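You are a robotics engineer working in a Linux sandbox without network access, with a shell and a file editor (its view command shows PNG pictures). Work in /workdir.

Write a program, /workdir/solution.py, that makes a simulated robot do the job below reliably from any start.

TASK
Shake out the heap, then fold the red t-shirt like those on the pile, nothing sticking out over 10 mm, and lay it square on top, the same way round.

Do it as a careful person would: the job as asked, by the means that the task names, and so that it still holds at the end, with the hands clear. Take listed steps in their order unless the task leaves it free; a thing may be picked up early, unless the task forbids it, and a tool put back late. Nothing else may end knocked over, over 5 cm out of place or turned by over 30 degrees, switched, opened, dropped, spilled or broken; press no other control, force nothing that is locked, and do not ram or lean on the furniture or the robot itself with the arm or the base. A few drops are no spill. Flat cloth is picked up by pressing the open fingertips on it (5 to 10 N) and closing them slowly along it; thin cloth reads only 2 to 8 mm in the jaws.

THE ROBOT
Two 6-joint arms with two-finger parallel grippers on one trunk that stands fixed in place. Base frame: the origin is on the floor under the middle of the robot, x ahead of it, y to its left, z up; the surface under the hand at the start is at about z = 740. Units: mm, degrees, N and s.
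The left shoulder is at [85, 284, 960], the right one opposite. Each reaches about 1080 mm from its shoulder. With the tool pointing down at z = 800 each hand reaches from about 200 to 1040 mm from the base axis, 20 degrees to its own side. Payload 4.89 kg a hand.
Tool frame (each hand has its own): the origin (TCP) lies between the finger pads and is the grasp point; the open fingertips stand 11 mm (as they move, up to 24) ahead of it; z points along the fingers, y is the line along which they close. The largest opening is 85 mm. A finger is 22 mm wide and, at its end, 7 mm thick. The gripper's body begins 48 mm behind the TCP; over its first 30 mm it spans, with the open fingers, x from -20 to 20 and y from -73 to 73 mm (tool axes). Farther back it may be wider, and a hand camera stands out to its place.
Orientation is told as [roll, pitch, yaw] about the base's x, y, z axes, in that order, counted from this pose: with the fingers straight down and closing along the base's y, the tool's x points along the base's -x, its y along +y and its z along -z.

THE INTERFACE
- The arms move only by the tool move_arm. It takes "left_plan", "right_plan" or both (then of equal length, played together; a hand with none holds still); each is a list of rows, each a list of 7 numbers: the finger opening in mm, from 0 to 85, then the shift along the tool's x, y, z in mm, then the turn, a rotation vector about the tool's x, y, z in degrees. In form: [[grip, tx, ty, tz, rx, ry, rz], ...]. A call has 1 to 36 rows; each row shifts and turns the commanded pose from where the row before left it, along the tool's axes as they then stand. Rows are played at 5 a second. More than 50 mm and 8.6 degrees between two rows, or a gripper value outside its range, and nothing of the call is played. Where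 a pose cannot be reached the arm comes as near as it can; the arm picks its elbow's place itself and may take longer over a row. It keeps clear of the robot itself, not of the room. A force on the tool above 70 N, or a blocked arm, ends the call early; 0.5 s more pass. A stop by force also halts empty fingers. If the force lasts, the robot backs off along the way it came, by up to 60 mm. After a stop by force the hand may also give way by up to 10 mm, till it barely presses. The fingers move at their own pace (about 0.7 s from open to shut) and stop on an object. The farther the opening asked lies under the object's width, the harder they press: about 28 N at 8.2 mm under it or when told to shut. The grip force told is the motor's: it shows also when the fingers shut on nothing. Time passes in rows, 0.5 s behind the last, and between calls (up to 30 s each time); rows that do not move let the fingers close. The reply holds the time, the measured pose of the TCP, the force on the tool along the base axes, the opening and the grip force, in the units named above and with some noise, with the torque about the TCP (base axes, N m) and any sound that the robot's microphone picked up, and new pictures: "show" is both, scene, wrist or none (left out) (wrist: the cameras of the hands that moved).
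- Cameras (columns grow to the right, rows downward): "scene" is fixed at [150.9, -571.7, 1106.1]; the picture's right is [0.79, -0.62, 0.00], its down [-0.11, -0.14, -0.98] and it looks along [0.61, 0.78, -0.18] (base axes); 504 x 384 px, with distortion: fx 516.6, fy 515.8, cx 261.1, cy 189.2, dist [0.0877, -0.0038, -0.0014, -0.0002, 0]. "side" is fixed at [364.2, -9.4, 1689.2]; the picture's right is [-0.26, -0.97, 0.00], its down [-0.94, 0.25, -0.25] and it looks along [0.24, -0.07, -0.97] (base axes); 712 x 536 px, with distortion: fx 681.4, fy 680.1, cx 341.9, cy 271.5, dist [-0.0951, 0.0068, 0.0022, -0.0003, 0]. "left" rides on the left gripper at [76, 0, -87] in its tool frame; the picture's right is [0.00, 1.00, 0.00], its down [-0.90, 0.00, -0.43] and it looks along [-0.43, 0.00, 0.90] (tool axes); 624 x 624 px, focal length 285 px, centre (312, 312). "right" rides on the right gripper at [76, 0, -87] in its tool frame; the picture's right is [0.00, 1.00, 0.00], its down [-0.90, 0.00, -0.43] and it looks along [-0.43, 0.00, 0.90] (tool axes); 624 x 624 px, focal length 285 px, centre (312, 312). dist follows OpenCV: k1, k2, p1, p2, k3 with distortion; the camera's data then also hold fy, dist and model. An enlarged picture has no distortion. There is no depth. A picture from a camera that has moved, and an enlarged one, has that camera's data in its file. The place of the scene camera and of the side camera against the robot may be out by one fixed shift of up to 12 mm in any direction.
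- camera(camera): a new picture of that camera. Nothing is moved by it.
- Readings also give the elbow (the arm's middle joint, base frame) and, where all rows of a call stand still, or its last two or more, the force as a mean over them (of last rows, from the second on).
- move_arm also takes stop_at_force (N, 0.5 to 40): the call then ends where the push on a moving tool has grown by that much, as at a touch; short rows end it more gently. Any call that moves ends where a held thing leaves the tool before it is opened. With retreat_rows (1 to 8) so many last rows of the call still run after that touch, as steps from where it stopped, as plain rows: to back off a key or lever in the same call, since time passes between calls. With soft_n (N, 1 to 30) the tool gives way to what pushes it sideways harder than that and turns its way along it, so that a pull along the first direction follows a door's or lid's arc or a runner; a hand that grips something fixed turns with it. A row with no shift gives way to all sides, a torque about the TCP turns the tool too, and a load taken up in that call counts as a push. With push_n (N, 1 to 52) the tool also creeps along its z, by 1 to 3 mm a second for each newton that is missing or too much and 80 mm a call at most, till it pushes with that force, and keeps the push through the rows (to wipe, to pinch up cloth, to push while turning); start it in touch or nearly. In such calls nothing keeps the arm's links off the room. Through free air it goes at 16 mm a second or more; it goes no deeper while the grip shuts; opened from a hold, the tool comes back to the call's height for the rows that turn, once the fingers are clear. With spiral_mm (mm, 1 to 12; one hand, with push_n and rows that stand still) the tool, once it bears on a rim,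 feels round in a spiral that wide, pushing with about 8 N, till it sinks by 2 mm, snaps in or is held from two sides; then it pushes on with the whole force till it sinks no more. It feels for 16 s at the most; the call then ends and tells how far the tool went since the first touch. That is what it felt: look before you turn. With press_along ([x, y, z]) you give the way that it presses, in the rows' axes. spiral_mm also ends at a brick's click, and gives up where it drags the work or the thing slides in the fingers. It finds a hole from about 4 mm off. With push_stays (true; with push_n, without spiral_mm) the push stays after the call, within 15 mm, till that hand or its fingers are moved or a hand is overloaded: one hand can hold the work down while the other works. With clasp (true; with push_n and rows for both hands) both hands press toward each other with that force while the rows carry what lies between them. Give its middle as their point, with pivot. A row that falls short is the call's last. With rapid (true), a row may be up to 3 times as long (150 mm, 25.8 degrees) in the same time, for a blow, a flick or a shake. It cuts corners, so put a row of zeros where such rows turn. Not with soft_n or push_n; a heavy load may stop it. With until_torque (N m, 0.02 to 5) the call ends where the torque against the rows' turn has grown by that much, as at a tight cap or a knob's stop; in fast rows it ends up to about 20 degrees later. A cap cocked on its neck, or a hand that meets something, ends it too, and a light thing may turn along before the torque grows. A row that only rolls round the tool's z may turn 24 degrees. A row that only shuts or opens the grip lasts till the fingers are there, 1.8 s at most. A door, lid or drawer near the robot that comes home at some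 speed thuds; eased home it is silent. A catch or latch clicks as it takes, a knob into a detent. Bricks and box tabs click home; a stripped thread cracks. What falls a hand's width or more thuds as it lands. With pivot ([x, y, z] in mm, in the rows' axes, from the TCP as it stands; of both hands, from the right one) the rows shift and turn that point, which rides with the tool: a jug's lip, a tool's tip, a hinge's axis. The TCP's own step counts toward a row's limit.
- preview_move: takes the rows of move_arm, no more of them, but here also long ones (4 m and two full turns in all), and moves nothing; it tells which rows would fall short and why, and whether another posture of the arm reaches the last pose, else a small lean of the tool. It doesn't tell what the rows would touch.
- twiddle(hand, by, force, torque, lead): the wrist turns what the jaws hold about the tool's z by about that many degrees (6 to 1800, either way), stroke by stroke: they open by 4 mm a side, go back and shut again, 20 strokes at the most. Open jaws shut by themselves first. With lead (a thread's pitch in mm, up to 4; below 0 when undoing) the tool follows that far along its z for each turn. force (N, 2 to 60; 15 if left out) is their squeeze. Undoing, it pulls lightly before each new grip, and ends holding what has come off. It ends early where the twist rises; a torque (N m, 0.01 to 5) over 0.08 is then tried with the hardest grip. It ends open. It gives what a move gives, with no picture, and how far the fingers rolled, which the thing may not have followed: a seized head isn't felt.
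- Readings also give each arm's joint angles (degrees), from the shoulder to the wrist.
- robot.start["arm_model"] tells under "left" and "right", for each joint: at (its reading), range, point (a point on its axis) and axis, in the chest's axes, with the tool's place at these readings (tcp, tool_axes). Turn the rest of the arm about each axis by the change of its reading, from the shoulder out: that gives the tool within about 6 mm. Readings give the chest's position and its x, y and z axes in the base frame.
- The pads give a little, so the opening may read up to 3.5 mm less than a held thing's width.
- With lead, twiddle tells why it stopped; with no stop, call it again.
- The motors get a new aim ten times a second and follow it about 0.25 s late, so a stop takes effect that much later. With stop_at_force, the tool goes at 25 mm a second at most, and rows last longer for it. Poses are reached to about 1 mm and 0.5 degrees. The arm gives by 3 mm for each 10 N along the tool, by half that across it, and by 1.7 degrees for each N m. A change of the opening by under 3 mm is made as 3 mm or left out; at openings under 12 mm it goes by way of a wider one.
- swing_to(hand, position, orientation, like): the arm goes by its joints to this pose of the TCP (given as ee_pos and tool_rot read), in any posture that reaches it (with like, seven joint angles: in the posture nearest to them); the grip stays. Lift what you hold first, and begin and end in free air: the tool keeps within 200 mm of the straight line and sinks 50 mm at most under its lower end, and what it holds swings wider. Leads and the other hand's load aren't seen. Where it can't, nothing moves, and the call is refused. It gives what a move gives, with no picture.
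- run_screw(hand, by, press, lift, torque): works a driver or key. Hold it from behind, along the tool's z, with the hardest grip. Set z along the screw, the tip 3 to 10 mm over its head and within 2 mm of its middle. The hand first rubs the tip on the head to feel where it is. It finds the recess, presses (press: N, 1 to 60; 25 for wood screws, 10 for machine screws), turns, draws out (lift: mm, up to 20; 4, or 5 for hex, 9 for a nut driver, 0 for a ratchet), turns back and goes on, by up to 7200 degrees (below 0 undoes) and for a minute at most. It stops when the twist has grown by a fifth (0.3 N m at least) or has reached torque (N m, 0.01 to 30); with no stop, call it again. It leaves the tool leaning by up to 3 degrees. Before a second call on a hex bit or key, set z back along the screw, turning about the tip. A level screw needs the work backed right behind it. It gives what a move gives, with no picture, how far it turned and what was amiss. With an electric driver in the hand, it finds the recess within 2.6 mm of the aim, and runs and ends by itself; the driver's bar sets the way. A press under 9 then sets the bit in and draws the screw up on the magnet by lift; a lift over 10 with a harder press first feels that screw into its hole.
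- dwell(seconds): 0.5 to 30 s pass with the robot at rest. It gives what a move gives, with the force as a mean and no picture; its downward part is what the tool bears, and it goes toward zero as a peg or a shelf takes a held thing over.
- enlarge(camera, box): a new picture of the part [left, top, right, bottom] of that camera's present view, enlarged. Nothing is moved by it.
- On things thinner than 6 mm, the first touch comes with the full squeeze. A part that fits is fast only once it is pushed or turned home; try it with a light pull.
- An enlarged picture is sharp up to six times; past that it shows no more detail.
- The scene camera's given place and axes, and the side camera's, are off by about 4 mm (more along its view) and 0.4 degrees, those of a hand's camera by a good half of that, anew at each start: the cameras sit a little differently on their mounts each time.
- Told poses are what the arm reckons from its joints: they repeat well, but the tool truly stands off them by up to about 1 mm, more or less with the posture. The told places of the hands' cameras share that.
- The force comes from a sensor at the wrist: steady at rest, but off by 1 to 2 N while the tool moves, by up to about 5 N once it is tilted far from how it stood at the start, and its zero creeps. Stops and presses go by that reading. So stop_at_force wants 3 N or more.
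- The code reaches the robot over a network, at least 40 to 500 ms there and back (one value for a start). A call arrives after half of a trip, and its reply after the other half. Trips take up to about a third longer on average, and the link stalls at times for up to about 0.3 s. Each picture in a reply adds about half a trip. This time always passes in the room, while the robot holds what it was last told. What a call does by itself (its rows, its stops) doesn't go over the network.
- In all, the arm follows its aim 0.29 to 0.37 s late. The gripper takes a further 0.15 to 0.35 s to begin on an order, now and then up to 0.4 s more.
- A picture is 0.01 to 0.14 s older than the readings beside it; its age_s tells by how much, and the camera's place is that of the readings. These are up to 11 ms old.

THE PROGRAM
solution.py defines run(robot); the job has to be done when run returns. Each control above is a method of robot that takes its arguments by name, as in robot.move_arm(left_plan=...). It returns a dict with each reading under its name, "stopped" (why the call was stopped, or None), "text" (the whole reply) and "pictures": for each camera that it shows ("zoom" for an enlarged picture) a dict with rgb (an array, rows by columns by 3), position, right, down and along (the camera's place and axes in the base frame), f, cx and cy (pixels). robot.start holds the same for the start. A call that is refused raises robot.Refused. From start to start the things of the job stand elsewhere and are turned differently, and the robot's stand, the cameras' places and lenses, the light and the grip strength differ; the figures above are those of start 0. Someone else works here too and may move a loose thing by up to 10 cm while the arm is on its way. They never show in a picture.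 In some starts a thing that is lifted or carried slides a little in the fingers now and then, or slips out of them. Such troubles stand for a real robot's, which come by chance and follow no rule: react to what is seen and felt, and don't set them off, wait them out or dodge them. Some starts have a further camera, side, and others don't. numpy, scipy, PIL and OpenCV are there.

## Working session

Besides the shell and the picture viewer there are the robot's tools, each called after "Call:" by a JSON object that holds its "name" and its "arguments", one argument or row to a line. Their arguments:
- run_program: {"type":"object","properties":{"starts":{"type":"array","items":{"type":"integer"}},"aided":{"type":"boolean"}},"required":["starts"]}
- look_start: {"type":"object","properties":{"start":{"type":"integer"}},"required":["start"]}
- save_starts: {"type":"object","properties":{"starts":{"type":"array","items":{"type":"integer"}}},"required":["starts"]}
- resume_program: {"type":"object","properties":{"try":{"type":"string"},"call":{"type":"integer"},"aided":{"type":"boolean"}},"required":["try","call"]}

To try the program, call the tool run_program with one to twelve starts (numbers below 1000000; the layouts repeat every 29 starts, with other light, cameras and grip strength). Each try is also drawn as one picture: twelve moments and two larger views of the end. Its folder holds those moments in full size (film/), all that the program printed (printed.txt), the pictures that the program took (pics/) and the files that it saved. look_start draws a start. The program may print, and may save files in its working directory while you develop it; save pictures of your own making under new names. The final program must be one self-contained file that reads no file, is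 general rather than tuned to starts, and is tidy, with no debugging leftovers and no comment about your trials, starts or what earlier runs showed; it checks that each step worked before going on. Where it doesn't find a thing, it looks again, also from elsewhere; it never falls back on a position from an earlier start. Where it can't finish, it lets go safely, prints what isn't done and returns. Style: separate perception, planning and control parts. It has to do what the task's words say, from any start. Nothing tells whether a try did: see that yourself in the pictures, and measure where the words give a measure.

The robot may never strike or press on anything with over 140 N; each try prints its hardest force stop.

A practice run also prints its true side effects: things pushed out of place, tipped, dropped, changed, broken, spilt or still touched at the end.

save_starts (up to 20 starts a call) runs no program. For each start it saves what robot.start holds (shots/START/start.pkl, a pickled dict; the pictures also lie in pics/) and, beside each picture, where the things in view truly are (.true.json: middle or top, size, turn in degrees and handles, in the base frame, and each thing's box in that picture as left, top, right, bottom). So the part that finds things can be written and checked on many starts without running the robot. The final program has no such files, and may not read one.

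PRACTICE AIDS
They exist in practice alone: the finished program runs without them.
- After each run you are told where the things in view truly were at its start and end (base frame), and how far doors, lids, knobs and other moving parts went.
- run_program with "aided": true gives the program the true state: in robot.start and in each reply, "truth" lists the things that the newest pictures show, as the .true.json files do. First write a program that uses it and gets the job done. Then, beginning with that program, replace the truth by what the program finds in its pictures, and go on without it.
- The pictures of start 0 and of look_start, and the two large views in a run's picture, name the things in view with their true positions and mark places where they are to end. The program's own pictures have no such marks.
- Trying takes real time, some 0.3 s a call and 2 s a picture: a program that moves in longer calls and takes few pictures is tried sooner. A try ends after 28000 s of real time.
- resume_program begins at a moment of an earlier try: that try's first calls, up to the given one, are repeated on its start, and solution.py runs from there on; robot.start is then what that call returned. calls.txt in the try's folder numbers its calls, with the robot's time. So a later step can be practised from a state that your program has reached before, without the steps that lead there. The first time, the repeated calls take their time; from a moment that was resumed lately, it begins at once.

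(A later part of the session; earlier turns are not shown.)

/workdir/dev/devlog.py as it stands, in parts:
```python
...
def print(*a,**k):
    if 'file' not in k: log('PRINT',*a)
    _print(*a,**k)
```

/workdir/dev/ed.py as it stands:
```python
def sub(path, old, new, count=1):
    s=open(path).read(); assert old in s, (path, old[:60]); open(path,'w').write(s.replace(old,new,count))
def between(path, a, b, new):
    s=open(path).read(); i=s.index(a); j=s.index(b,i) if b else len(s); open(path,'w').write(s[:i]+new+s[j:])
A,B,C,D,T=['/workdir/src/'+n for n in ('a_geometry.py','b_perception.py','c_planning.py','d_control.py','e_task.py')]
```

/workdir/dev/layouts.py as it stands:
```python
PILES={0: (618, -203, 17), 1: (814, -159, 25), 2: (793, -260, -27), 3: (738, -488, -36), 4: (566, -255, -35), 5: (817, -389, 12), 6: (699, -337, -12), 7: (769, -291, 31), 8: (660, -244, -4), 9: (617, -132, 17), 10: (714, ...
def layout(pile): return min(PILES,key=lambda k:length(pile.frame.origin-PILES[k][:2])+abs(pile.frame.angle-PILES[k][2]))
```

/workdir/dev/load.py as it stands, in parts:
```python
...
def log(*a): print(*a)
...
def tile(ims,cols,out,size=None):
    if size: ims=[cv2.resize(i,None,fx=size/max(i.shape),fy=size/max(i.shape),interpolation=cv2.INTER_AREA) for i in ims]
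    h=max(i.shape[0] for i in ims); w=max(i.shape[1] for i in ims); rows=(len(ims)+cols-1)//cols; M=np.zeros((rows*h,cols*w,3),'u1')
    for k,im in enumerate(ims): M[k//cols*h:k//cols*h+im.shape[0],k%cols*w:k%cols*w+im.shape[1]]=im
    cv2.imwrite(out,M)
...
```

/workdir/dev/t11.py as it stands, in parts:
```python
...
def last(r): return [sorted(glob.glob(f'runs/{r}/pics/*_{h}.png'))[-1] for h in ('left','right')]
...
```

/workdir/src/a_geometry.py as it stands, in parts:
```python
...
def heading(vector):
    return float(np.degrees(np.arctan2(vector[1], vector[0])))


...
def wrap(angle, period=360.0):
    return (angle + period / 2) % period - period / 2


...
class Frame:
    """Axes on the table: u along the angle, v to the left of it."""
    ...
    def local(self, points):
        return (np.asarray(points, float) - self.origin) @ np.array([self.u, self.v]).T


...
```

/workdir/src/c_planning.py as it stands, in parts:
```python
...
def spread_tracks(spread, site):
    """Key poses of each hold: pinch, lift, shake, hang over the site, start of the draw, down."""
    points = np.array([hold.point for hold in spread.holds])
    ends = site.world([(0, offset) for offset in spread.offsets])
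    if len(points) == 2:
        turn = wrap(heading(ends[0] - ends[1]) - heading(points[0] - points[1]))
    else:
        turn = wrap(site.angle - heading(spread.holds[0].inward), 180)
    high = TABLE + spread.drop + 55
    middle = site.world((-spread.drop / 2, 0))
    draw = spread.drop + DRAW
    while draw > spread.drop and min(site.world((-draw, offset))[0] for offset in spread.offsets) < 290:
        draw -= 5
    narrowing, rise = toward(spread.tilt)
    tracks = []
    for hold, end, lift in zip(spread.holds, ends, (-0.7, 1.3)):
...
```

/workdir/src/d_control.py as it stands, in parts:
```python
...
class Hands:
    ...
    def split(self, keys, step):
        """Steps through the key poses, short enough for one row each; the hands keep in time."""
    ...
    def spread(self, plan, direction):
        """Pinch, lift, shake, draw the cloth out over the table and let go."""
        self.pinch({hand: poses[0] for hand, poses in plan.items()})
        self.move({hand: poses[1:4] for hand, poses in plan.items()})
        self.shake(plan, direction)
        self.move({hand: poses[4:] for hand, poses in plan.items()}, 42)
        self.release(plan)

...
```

View /workdir/dev/a.png

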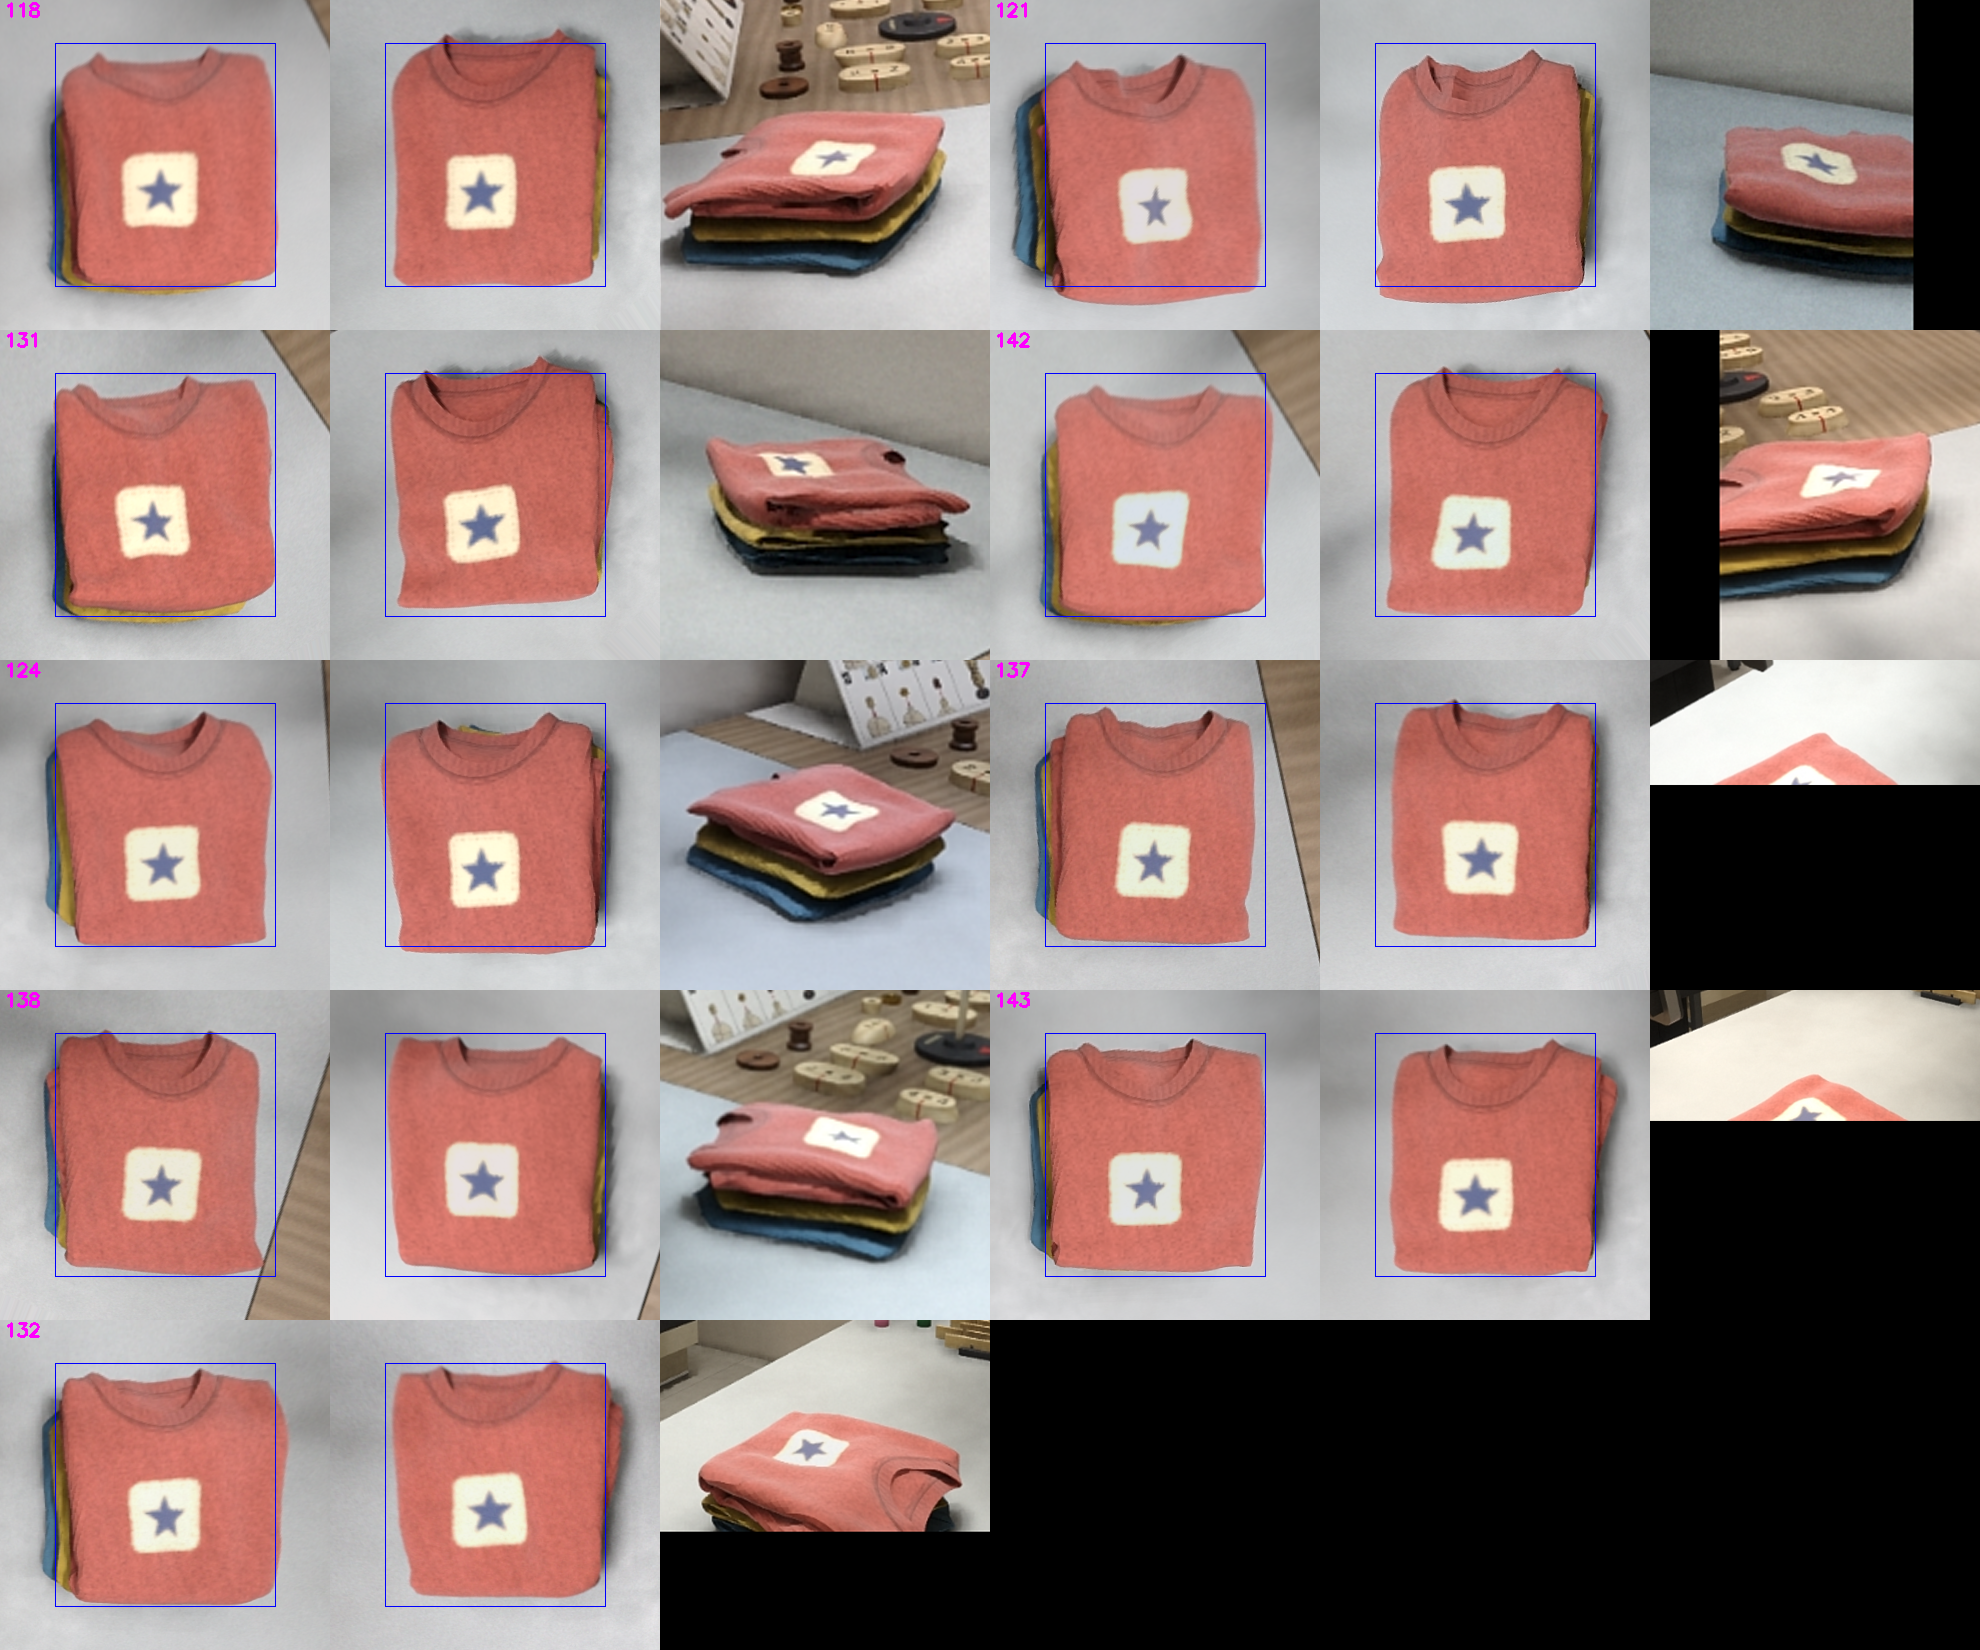

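```bash
cd /workdir; python3 - <<'E'
import sys; sys.path.insert(0,'dev')
from load import *
ims=[]
for s,n in ((142,7),(144,7),(122,7),(148,7),(121,7)):
    fs=sorted(glob.glob(f'runs/033_start{s}/v*.png'))[:n]
    row=[cv2.imread(f) for f in fs]; row+= [np.zeros_like(row[0])]*(n-len(row)); cv2.putText(row[0],str(s),(5,30),0,1,(0,0,0),2); ims+=row
tile(ims,7,'dev/a.png',285)
E
```

```text
(no output)
```

View /workdir/dev/a.png

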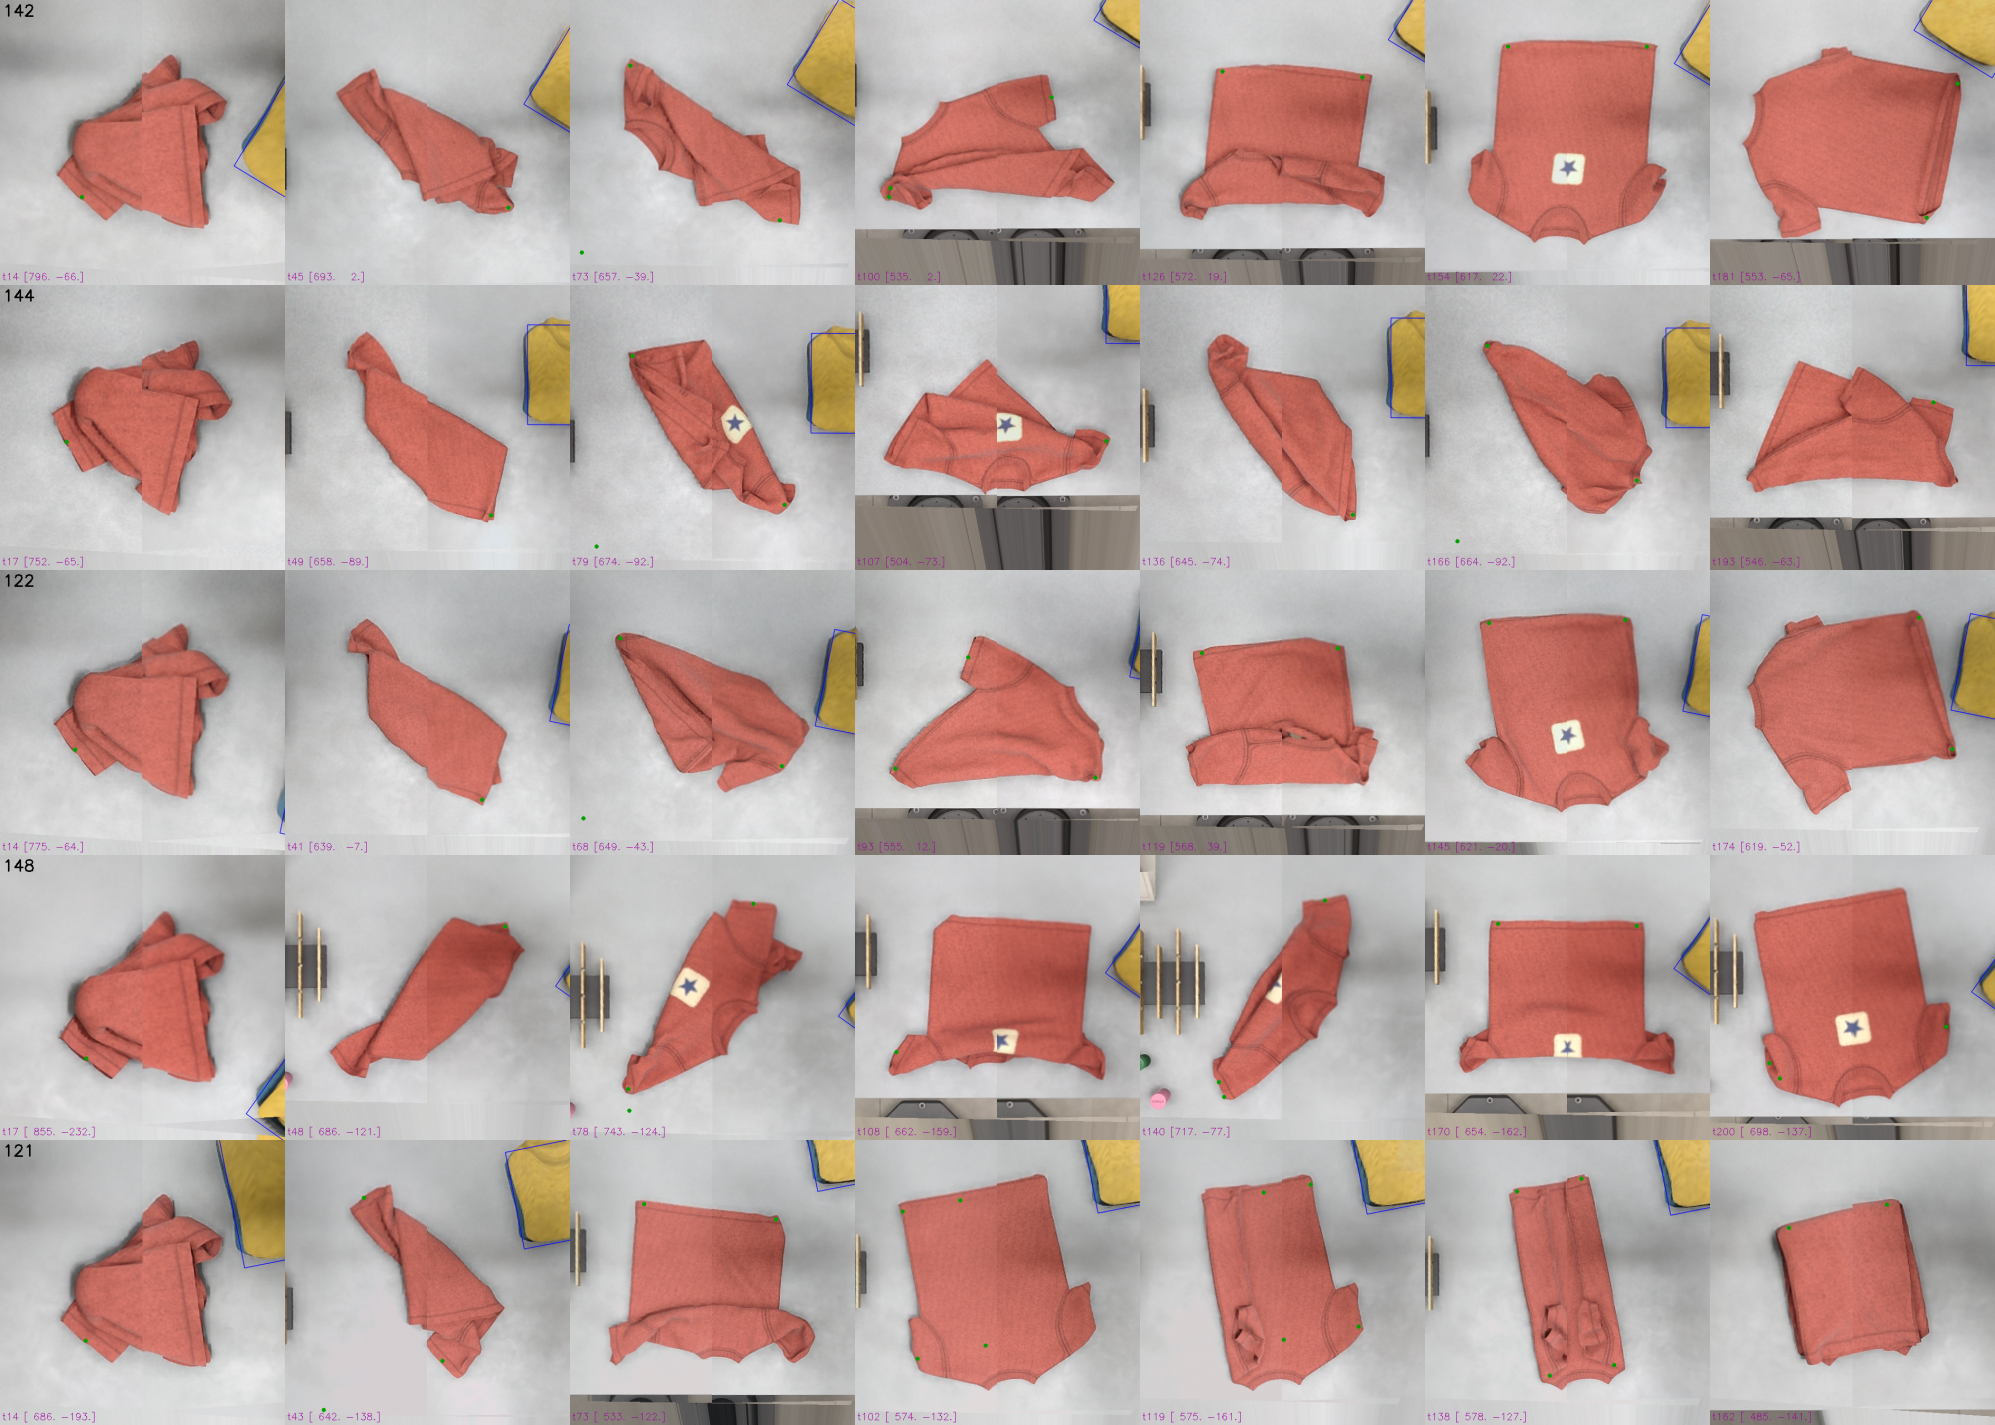

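```bash
cd /workdir; python3 - <<'E'
import sys,re; sys.path.insert(0,'dev')
from load import *
pat=re.compile(r'([lr]) (\[[-\d, ]+\]) (-?\d+) (\[[-\d, ]+\]) e(\d+) w([\d.]+)')
for f in sorted(glob.glob('runs/033*/log.txt')+glob.glob('runs/032*/log.txt')+glob.glob('runs/026*/log.txt')):
    L=open(f).read().split('\n'); i=[k for k,l in enumerate(L) if l.startswith('SPREAD')]
    mv=[pat.findall(l) for l in L[i[0]:i[1]] if l.startswith('  move')]; mv=[m[0] for m in mv if len(m)==1]
    print(f[5:-8],L[i[0]].split('angle=')[1],'pinch yaw',mv[0][2],'end yaw',mv[-1][2],'turn',int(mv[-1][2])-int(mv[0][2]),'next:',[L[k].split()[1]+('-' if 'None' in L[k] else '') for k in i[1:4]])
ims=[cv2.imread(f) for f in sorted(glob.glob('runs/033_start122/v*.png'))[6:9]+sorted(glob.glob('runs/033_start142/v*.png'))[6:9]]
tile(ims,3,'dev/a.png',450)
E
```

```text
026_start60 0)) pinch yaw 65 end yaw 90 turn 25 next: ['ends', 'hem']
026_start63 0)) pinch yaw 50 end yaw 90 turn 40 next: ['ends', 'hem']
026_start64 30)) pinch yaw -142 end yaw -60 turn 82 next: ['ends', 'hem']
026_start65 0)) pinch yaw 44 end yaw 90 turn 46 next: ['ends', 'hem']
026_start68 0)) pinch yaw 26 end yaw 90 turn 64 next: ['ends', 'hem']
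026_start70 0)) pinch yaw 58 end yaw 90 turn 32 next: ['ends', 'hem']
026_start72 0)) pinch yaw 72 end yaw 90 turn 18 next: ['ends', 'hem']
026_start73 0)) pinch yaw 35 end yaw 90 turn 55 next: ['ends', 'hem']
026_start74 30)) pinch yaw -108 end yaw -60 turn 48 next: ['ends', 'hem']
026_start77 0)) pinch yaw 56 end yaw 90 turn 34 next: ['ends', 'hem']
026_start83 0)) pinch yaw 34 end yaw 90 turn 56 next: ['ends', 'hem']
026_start84 0)) pinch yaw 48 end yaw 90 turn 42 next: ['ends', 'hem']
032_start102 0)) pinch yaw 35 end yaw 90 turn 55 next: ['ends', 'hem']
032_start105 0)) pinch yaw 43 end yaw 90 turn 47 next: ['ends', 'hem', 'single']
032_start113 0)) pinch yaw 46 end yaw 90 turn 44 next: ['ends', 'hem']
032_start115 0)) pinch yaw 28 end yaw 90 turn 62 next: ['ends', 'hem']
032_start119 -45)) pinch yaw 51 end yaw 45 turn -6 next: ['single', 'ends-', 'single']
032_start87 0)) pinch yaw 65 end yaw 90 turn 25 next: ['ends', 'hem', 'single']
032_start89 0)) pinch yaw 65 end yaw 90 turn 25 next: ['ends', 'hem', 'single']
032_start90 -45)) pinch yaw 50 end yaw 45 turn -5 next: ['ends-', 'single', 'ends-']
032_start91 0)) pinch yaw 29 end yaw 90 turn 61 next: ['single', 'ends', 'sleeves-']
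032_start92 0)) pinch yaw 51 end yaw 90 turn 39 next: ['ends', 'hem']
032_start96 0)) pinch yaw 70 end yaw 90 turn 20 next: ['ends', 'hem', 'single']
032_start99 0)) pinch yaw 57 end yaw 90 turn 33 next: ['single', 'ends', 'single']
033_start118 15)) pinch yaw 65 end yaw 105 turn 40 next: ['ends', 'hem']
033_start121 30)) pinch yaw 50 end yaw 120 turn 70 next: ['ends', 'hem']
033_start122 45)) pinch yaw 39 end yaw -45 turn -84 next: ['single', 'ends', 'sleeves-']
033_start124 15)) pinch yaw 51 end yaw 105 turn 54 next: ['ends', 'hem']
033_start131 15)) pinch yaw 35 end yaw 105 turn 70 next: ['ends', 'hem']
033_start132 15)) pinch yaw 73 end yaw 105 turn 32 next: ['ends', 'hem']
033_start137 15)) pinch yaw 56 end yaw 105 turn 49 next: ['ends', 'hem']
033_start138 15)) pinch yaw 55 end yaw 105 turn 50 next: ['ends', 'hem']
033_start142 45)) pinch yaw 48 end yaw 135 turn 87 next: ['single', 'ends', 'sleeves-']
033_start143 15)) pinch yaw 37 end yaw 105 turn 68 next: ['ends', 'hem']
033_start144 45)) pinch yaw 28 end yaw -45 turn -73 next: ['single', 'ends', 'single']
033_start148 135)) pinch yaw 51 end yaw 45 turn -6 next: ['single', 'ends', 'hem-']
```

View /workdir/dev/a.png

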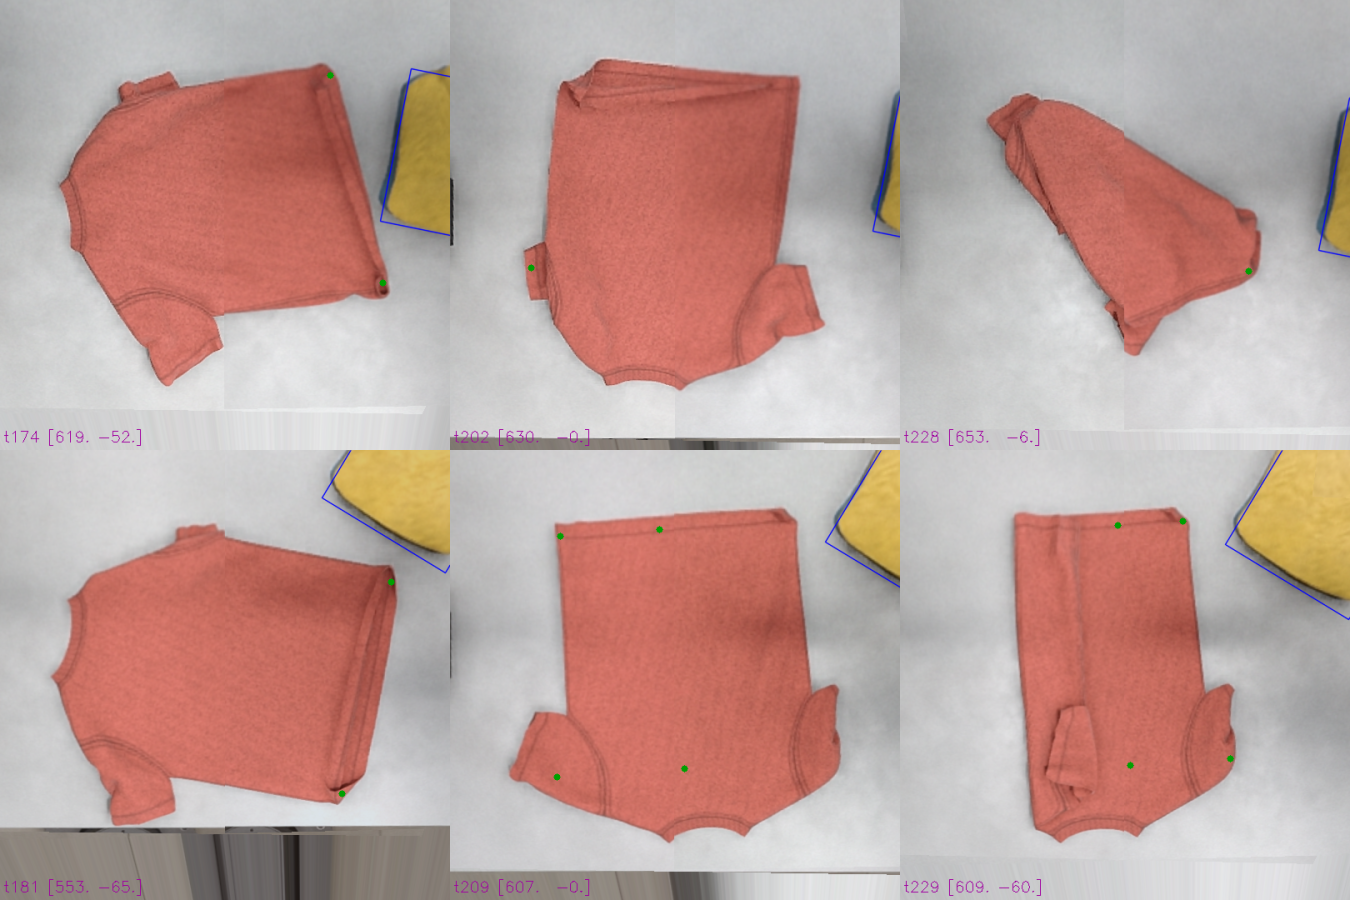

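```bash
cd /workdir; python3 - <<'E'
exec(open('/workdir/dev/ed.py').read())
sub(C,"turn = wrap(site.angle - heading(spread.holds[0].inward), 180)","turn = wrap(site.angle - heading(spread.holds[0].inward))")
E
cat > dev/t37.py <<'E'
import sys,re; sys.path.insert(0,'dev')
from load import *
exec(open('dev/layouts.py').read(),S.__dict__)
np.set_printoptions(precision=0,suppress=True)
for f in sorted(sum([glob.glob(f'runs/{r}_*/log.txt') for r in sys.argv[1:]],[])):
    L=open(f).read().split('\n'); last=None; out=[]; fr=None
    for i,l in enumerate(L):
        if l.startswith('  TRUE'): last=eval(l[7:])
        if l.startswith('PACKET') and last:
            m=re.match(r'PACKET \[ *(-?\d+)\. +(-?\d+)\.\] ang (\S+) L (\d+) W (\d+) fill (\S+) out (\S+)',l); fr=S.Frame(np.array([float(m[1]),float(m[2])]),float(m[3]))
            c=fr.local(np.array(last['own_corners'])[:,:2]); sg=1 if abs(fr.angle)<90 else -1
            out.append('%s hem %s %s sl %s %s W%s out %s'%('pile' if sg>0 else 'down',c[0]*(1,sg),c[1]*(1,sg),c[2]*(1,sg),c[3]*(1,sg),m[5],m[7]))
    if out: print(f[5:-8],' | '.join(out[-2:]))
E
python3 dev/t37.py 032 033; grep WIDTH runs/033_start132/log.txt runs/033_start143/log.txt runs/033_start137/log.txt | cut -d: -f2
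```

```text
032_start102 down hem [87. 23.] [ 80. -19.] sl [ 10. -40.] [ 5. 41.] W171 out 2.1 | pile hem [16. 21.] [  0. -45.] sl [ 48. -28.] [50. 39.] W168 out 7.1
032_start105 down hem [86. 22.] [87. -4.] sl [  7. -30.] [-8. 45.] W178 out 2.7 | pile hem [76. 37.] [ 86. -35.] sl [ 37. -30.] [10. 48.] W176 out 5.5
032_start113 down hem [85. 22.] [ 78. -10.] sl [ 25. -31.] [-5. 50.] W177 out 1.7 | pile hem [ 2. 20.] [ 11. -26.] sl [ 44. -28.] [36. 39.] W183 out 11.9
032_start115 down hem [80. 21.] [ 76. -21.] sl [  2. -44.] [-13.  36.] W173 out 2.9 | pile hem [43. 33.] [ 42. -46.] sl [ 14. -47.] [-5. 38.] W181 out 9.3
032_start87 down hem [86.  8.] [ 78. -28.] sl [ 21. -49.] [-3. 48.] W168 out 1.3 | pile hem [76. 43.] [ 52. -34.] sl [ 46. -43.] [26. 43.] W171 out 4.3
032_start89 down hem [93. 33.] [ 88. -30.] sl [ 15. -33.] [ 7. 51.] W184 out 1.3 | pile hem [ 6. 32.] [  4. -51.] sl [ 33. -28.] [34. 46.] W183 out 5.1
032_start91 down hem [81.  2.] [ 74. -17.] sl [35. -8.] [39. 39.] W186 out 5.5 | pile hem [65. 23.] [ 63. -72.] sl [35. -1.] [51. 41.] W190 out 5.8
032_start92 down hem [81. 24.] [ 87. -35.] sl [ 10. -45.] [ 3. 48.] W173 out 1.5 | pile hem [78. 41.] [ 68. -77.] sl [ 29. -50.] [44. 49.] W180 out 2.5
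032_start96 down hem [87. 13.] [79. -9.] sl [ 10. -47.] [20. 74.] W179 out 2.4 | pile hem [82. 36.] [ 64. -26.] sl [ 16. -41.] [40. 69.] W176 out 3.4
032_start99 down hem [77. 12.] [ 77. -17.] sl [ 11. -29.] [-6. 61.] W177 out 2.5 | pile hem [73. 41.] [ 45. -36.] sl [ 22. -25.] [ 8. 69.] W175 out 3.8
033_start118 down hem [82. 11.] [ 78. -21.] sl [  7. -73.] [12. 40.] W170 out 3.2 | pile hem [73. 29.] [ 60. -73.] sl [ 35. -78.] [38. 37.] W174 out 6.6
033_start121 down hem [72. 20.] [ 86. -31.] sl [ 22. -46.] [ 1. 57.] W171 out 1.3 | pile hem [67. 18.] [ 77. -57.] sl [ 48. -44.] [17. 50.] W172 out 4.5
033_start124 down hem [87. 12.] [ 74. -19.] sl [ -6. -42.] [-5. 25.] W170 out 3.1 | pile hem [85. 34.] [ 73. -52.] sl [ 20. -47.] [22. 21.] W181 out 8.4
033_start131 down hem [89. 13.] [ 82. -28.] sl [ 20. -35.] [-9. 46.] W176 out 1.2 | pile hem [69. 28.] [ 61. -80.] sl [ 44. -29.] [-1. 48.] W186 out 5.4
033_start132 down hem [86. 18.] [ 88. -34.] sl [ 24. -43.] [-6. 31.] W177 out 2.3 | pile hem [85. 49.] [ 68. -86.] sl [ 44. -39.] [19. 43.] W190 out 9.3
033_start137 down hem [82. 11.] [ 87. -20.] sl [ -2. -63.] [11. 59.] W170 out 2.3 | pile hem [78. 22.] [ 79. -31.] sl [  3. -65.] [21. 56.] W173 out 2.7
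033_start138 down hem [79. 13.] [ 79. -15.] sl [  6. -47.] [-1. 36.] W175 out 2.7 | pile hem [81. 52.] [ 52. -34.] sl [ 25. -48.] [29. 41.] W182 out 7.6
033_start142 down hem [79. 13.] [ 89. -24.] sl [-24. -31.] [29. 53.] W171 out 2.2 | pile hem [72. 23.] [ 75. -57.] sl [-11. -25.] [42. 47.] W181 out 6.5
033_start143 down hem [83.  8.] [ 81. -26.] sl [ -9. -47.] [-8. 45.] W181 out 2.4 | pile hem [74. 27.] [ 81. -54.] sl [ 10. -44.] [ 9. 48.] W193 out 12.2
WIDTH [73, 77, 80, 80, 79, 78, 78, 77, 76, 76, 75] end [384, 384, 390]
WIDTH [104, 143, 177, 191, 169, 144, 140, 139, 139, 140, 138] end [384, 384, 390]
WIDTH [75, 77, 79, 79, 77, 75, 76, 75, 74, 74, 74] end [387, 386, 389]
WIDTH [89, 89, 91, 92, 91, 90, 90, 90, 89, 87, 84] end [387, 386, 389]
WIDTH [81, 82, 83, 82, 82, 82, 83, 84, 84, 83, 81] end [385, 387, 390]
WIDTH [109, 149, 163, 171, 170, 140, 138, 137, 135, 135, 135] end [385, 387, 390]
WIDTH [80, 80, 80, 80, 77, 75, 78, 78, 76, 75, 72] end [388, 389, 394]
WIDTH [92, 92, 93, 91, 91, 90, 89, 88, 86, 83, 80] end [388, 389, 394]
WIDTH [82, 84, 84, 84, 84, 85, 88, 88, 87, 85, 82] end [387, 388, 388]
WIDTH [99, 134, 156, 164, 173, 156, 136, 134, 134, 132, 130] end [387, 388, 388]
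WIDTH [82, 84, 84, 83, 81, 81, 84, 83, 83, 82, 80] end [392, 388, 389]
WIDTH [74, 77, 79, 82, 79, 79, 80, 80, 79, 77, 72] end [392, 388, 389]
```

```bash
cd /workdir; cat > dev/t38.py <<'E'
import sys,re; sys.path.insert(0,'dev')
from load import *
np.set_printoptions(precision=1,suppress=True,linewidth=200)
rows=[]
for f in sorted(sum([glob.glob(f'runs/{r}_*/log.txt') for r in sys.argv[1:]],[])):
    L=open(f).read().split('\n'); last=None; W=[]; down=None
    for i,l in enumerate(L):
        if l.startswith('  TRUE'): last=eval(l[7:])
        if l.startswith('WIDTH'): W.append(eval(l[6:l.index(']')+1]))
        if l.startswith('PACKET') and last:
            m=re.match(r'PACKET \[ *(-?\d+)\. +(-?\d+)\.\] ang (\S+) L (\d+) W (\d+) fill (\S+) out (\S+)',l); fr=S.Frame(np.array([float(m[1]),float(m[2])]),float(m[3]))
            c=fr.local(np.array(last['own_corners'])[:,:2])
            if abs(fr.angle)>90: down=(c*(1,-1),int(m[5]))
            elif int(m[4])>180:
                a,b,first=np.array(W[-2]),np.array(W[-1]),np.array(W[-4])
                r=[first[2:4].mean(),first[9:].mean(),a[2:4].mean(),b[2:4].mean(),a[9:].mean(),b[9:].mean(),c[0,1]-down[0][0,1],down[0][1,1]-c[1,1],down[1],int(m[5]),float(m[7])]
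                rows.append(r); print(f[5:-8].ljust(13),'first %3.0f %3.0f | shoulder %3.0f %3.0f hem %3.0f %3.0f | opens %3.0f %3.0f | W %d -> %d out %.1f'%tuple(r))
R=np.array(rows); print(R.mean(0)); print(R.std(0))
print('corr hem fold vs opening',np.corrcoef(np.r_[R[:,4],R[:,5]],np.r_[R[:,6],R[:,7]])[0,1],np.polyfit(np.r_[R[:,4],R[:,5]],np.r_[R[:,6],R[:,7]],1))
E
python3 dev/t38.py 026 032 033
```

```text
026_start60   first  86  80 | shoulder  85  86 hem  78  76 | opens  27  38 | W 177 -> 193 out 10.4
026_start63   first  79  77 | shoulder  78  90 hem  76  86 | opens   6  34 | W 176 -> 193 out 6.5
026_start64   first  84  81 | shoulder  83  90 hem  74  82 | opens  10  30 | W 182 -> 181 out 6.4
026_start65   first  83  84 | shoulder  80  84 hem  74  75 | opens   4  70 | W 173 -> 181 out 2.8
026_start68   first  86  85 | shoulder  82  80 hem  76  74 | opens  10  20 | W 182 -> 185 out 4.6
026_start72   first  87  82 | shoulder  84  80 hem  74  72 | opens   6  31 | W 175 -> 171 out 4.4
026_start73   first  83  78 | shoulder  82  91 hem  76  84 | opens   4  37 | W 181 -> 191 out 5.3
026_start74   first  83  78 | shoulder  81  84 hem  77  79 | opens  34  48 | W 174 -> 193 out 6.0
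026_start77   first  84  82 | shoulder  81  88 hem  72  78 | opens  22  31 | W 173 -> 182 out 8.2
026_start83   first  82  82 | shoulder  80  88 hem  74  76 | opens  10  25 | W 179 -> 173 out 2.9
032_start105  first  90  86 | shoulder  86  85 hem  76  77 | opens  31  31 | W 179 -> 194 out 7.5
032_start105  first  94  82 | shoulder  96  76 hem  84  68 | opens  15  31 | W 178 -> 176 out 5.5
032_start115  first  79  82 | shoulder  77  86 hem  74  76 | opens  12  25 | W 173 -> 181 out 9.3
032_start87   first  80  77 | shoulder  79  84 hem  76  76 | opens  35   6 | W 168 -> 171 out 4.3
032_start91   first  86  80 | shoulder  83  90 hem  70  76 | opens  21  55 | W 186 -> 190 out 5.8
032_start92   first  73  73 | shoulder  74  90 hem  76  88 | opens  17  42 | W 173 -> 180 out 2.5
032_start96   first  86  84 | shoulder  84  88 hem  75  76 | opens  23  17 | W 179 -> 176 out 3.4
032_start99   first  85  80 | shoulder  84  88 hem  74  79 | opens  29  19 | W 177 -> 175 out 3.8
033_start118  first  80  82 | shoulder  78  84 hem  77  79 | opens  18  53 | W 170 -> 174 out 6.6
033_start121  first  83  76 | shoulder  83  84 hem  78  80 | opens  -2  26 | W 171 -> 172 out 4.5
033_start124  first  82  80 | shoulder  78  82 hem  72  74 | opens  22  33 | W 170 -> 181 out 8.4
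033_start131  first  80  80 | shoulder  78  90 hem  75  83 | opens  15  52 | W 176 -> 186 out 5.4
033_start132  first  80  76 | shoulder  79  92 hem  74  86 | opens  31  52 | W 177 -> 190 out 9.3
033_start137  first  84  84 | shoulder  84  80 hem  81  74 | opens  12  11 | W 170 -> 173 out 2.7
033_start138  first  83  83 | shoulder  80  86 hem  74  76 | opens  39  19 | W 175 -> 182 out 7.6
033_start142  first  78  77 | shoulder  77  85 hem  74  82 | opens  10  34 | W 171 -> 181 out 6.5
033_start143  first  82  82 | shoulder  80  92 hem  74  82 | opens  20  28 | W 181 -> 193 out 12.2
[ 82.9  80.3  81.4  86.1  75.4  78.4  17.9  33.3 175.8 182.1   6. ]
[ 3.9  3.   3.9  4.   2.7  4.6 10.5 14.3  4.4  7.6  2.4]
corr hem fold vs opening 0.31742693100161196 [  1.2 -63.2]
```

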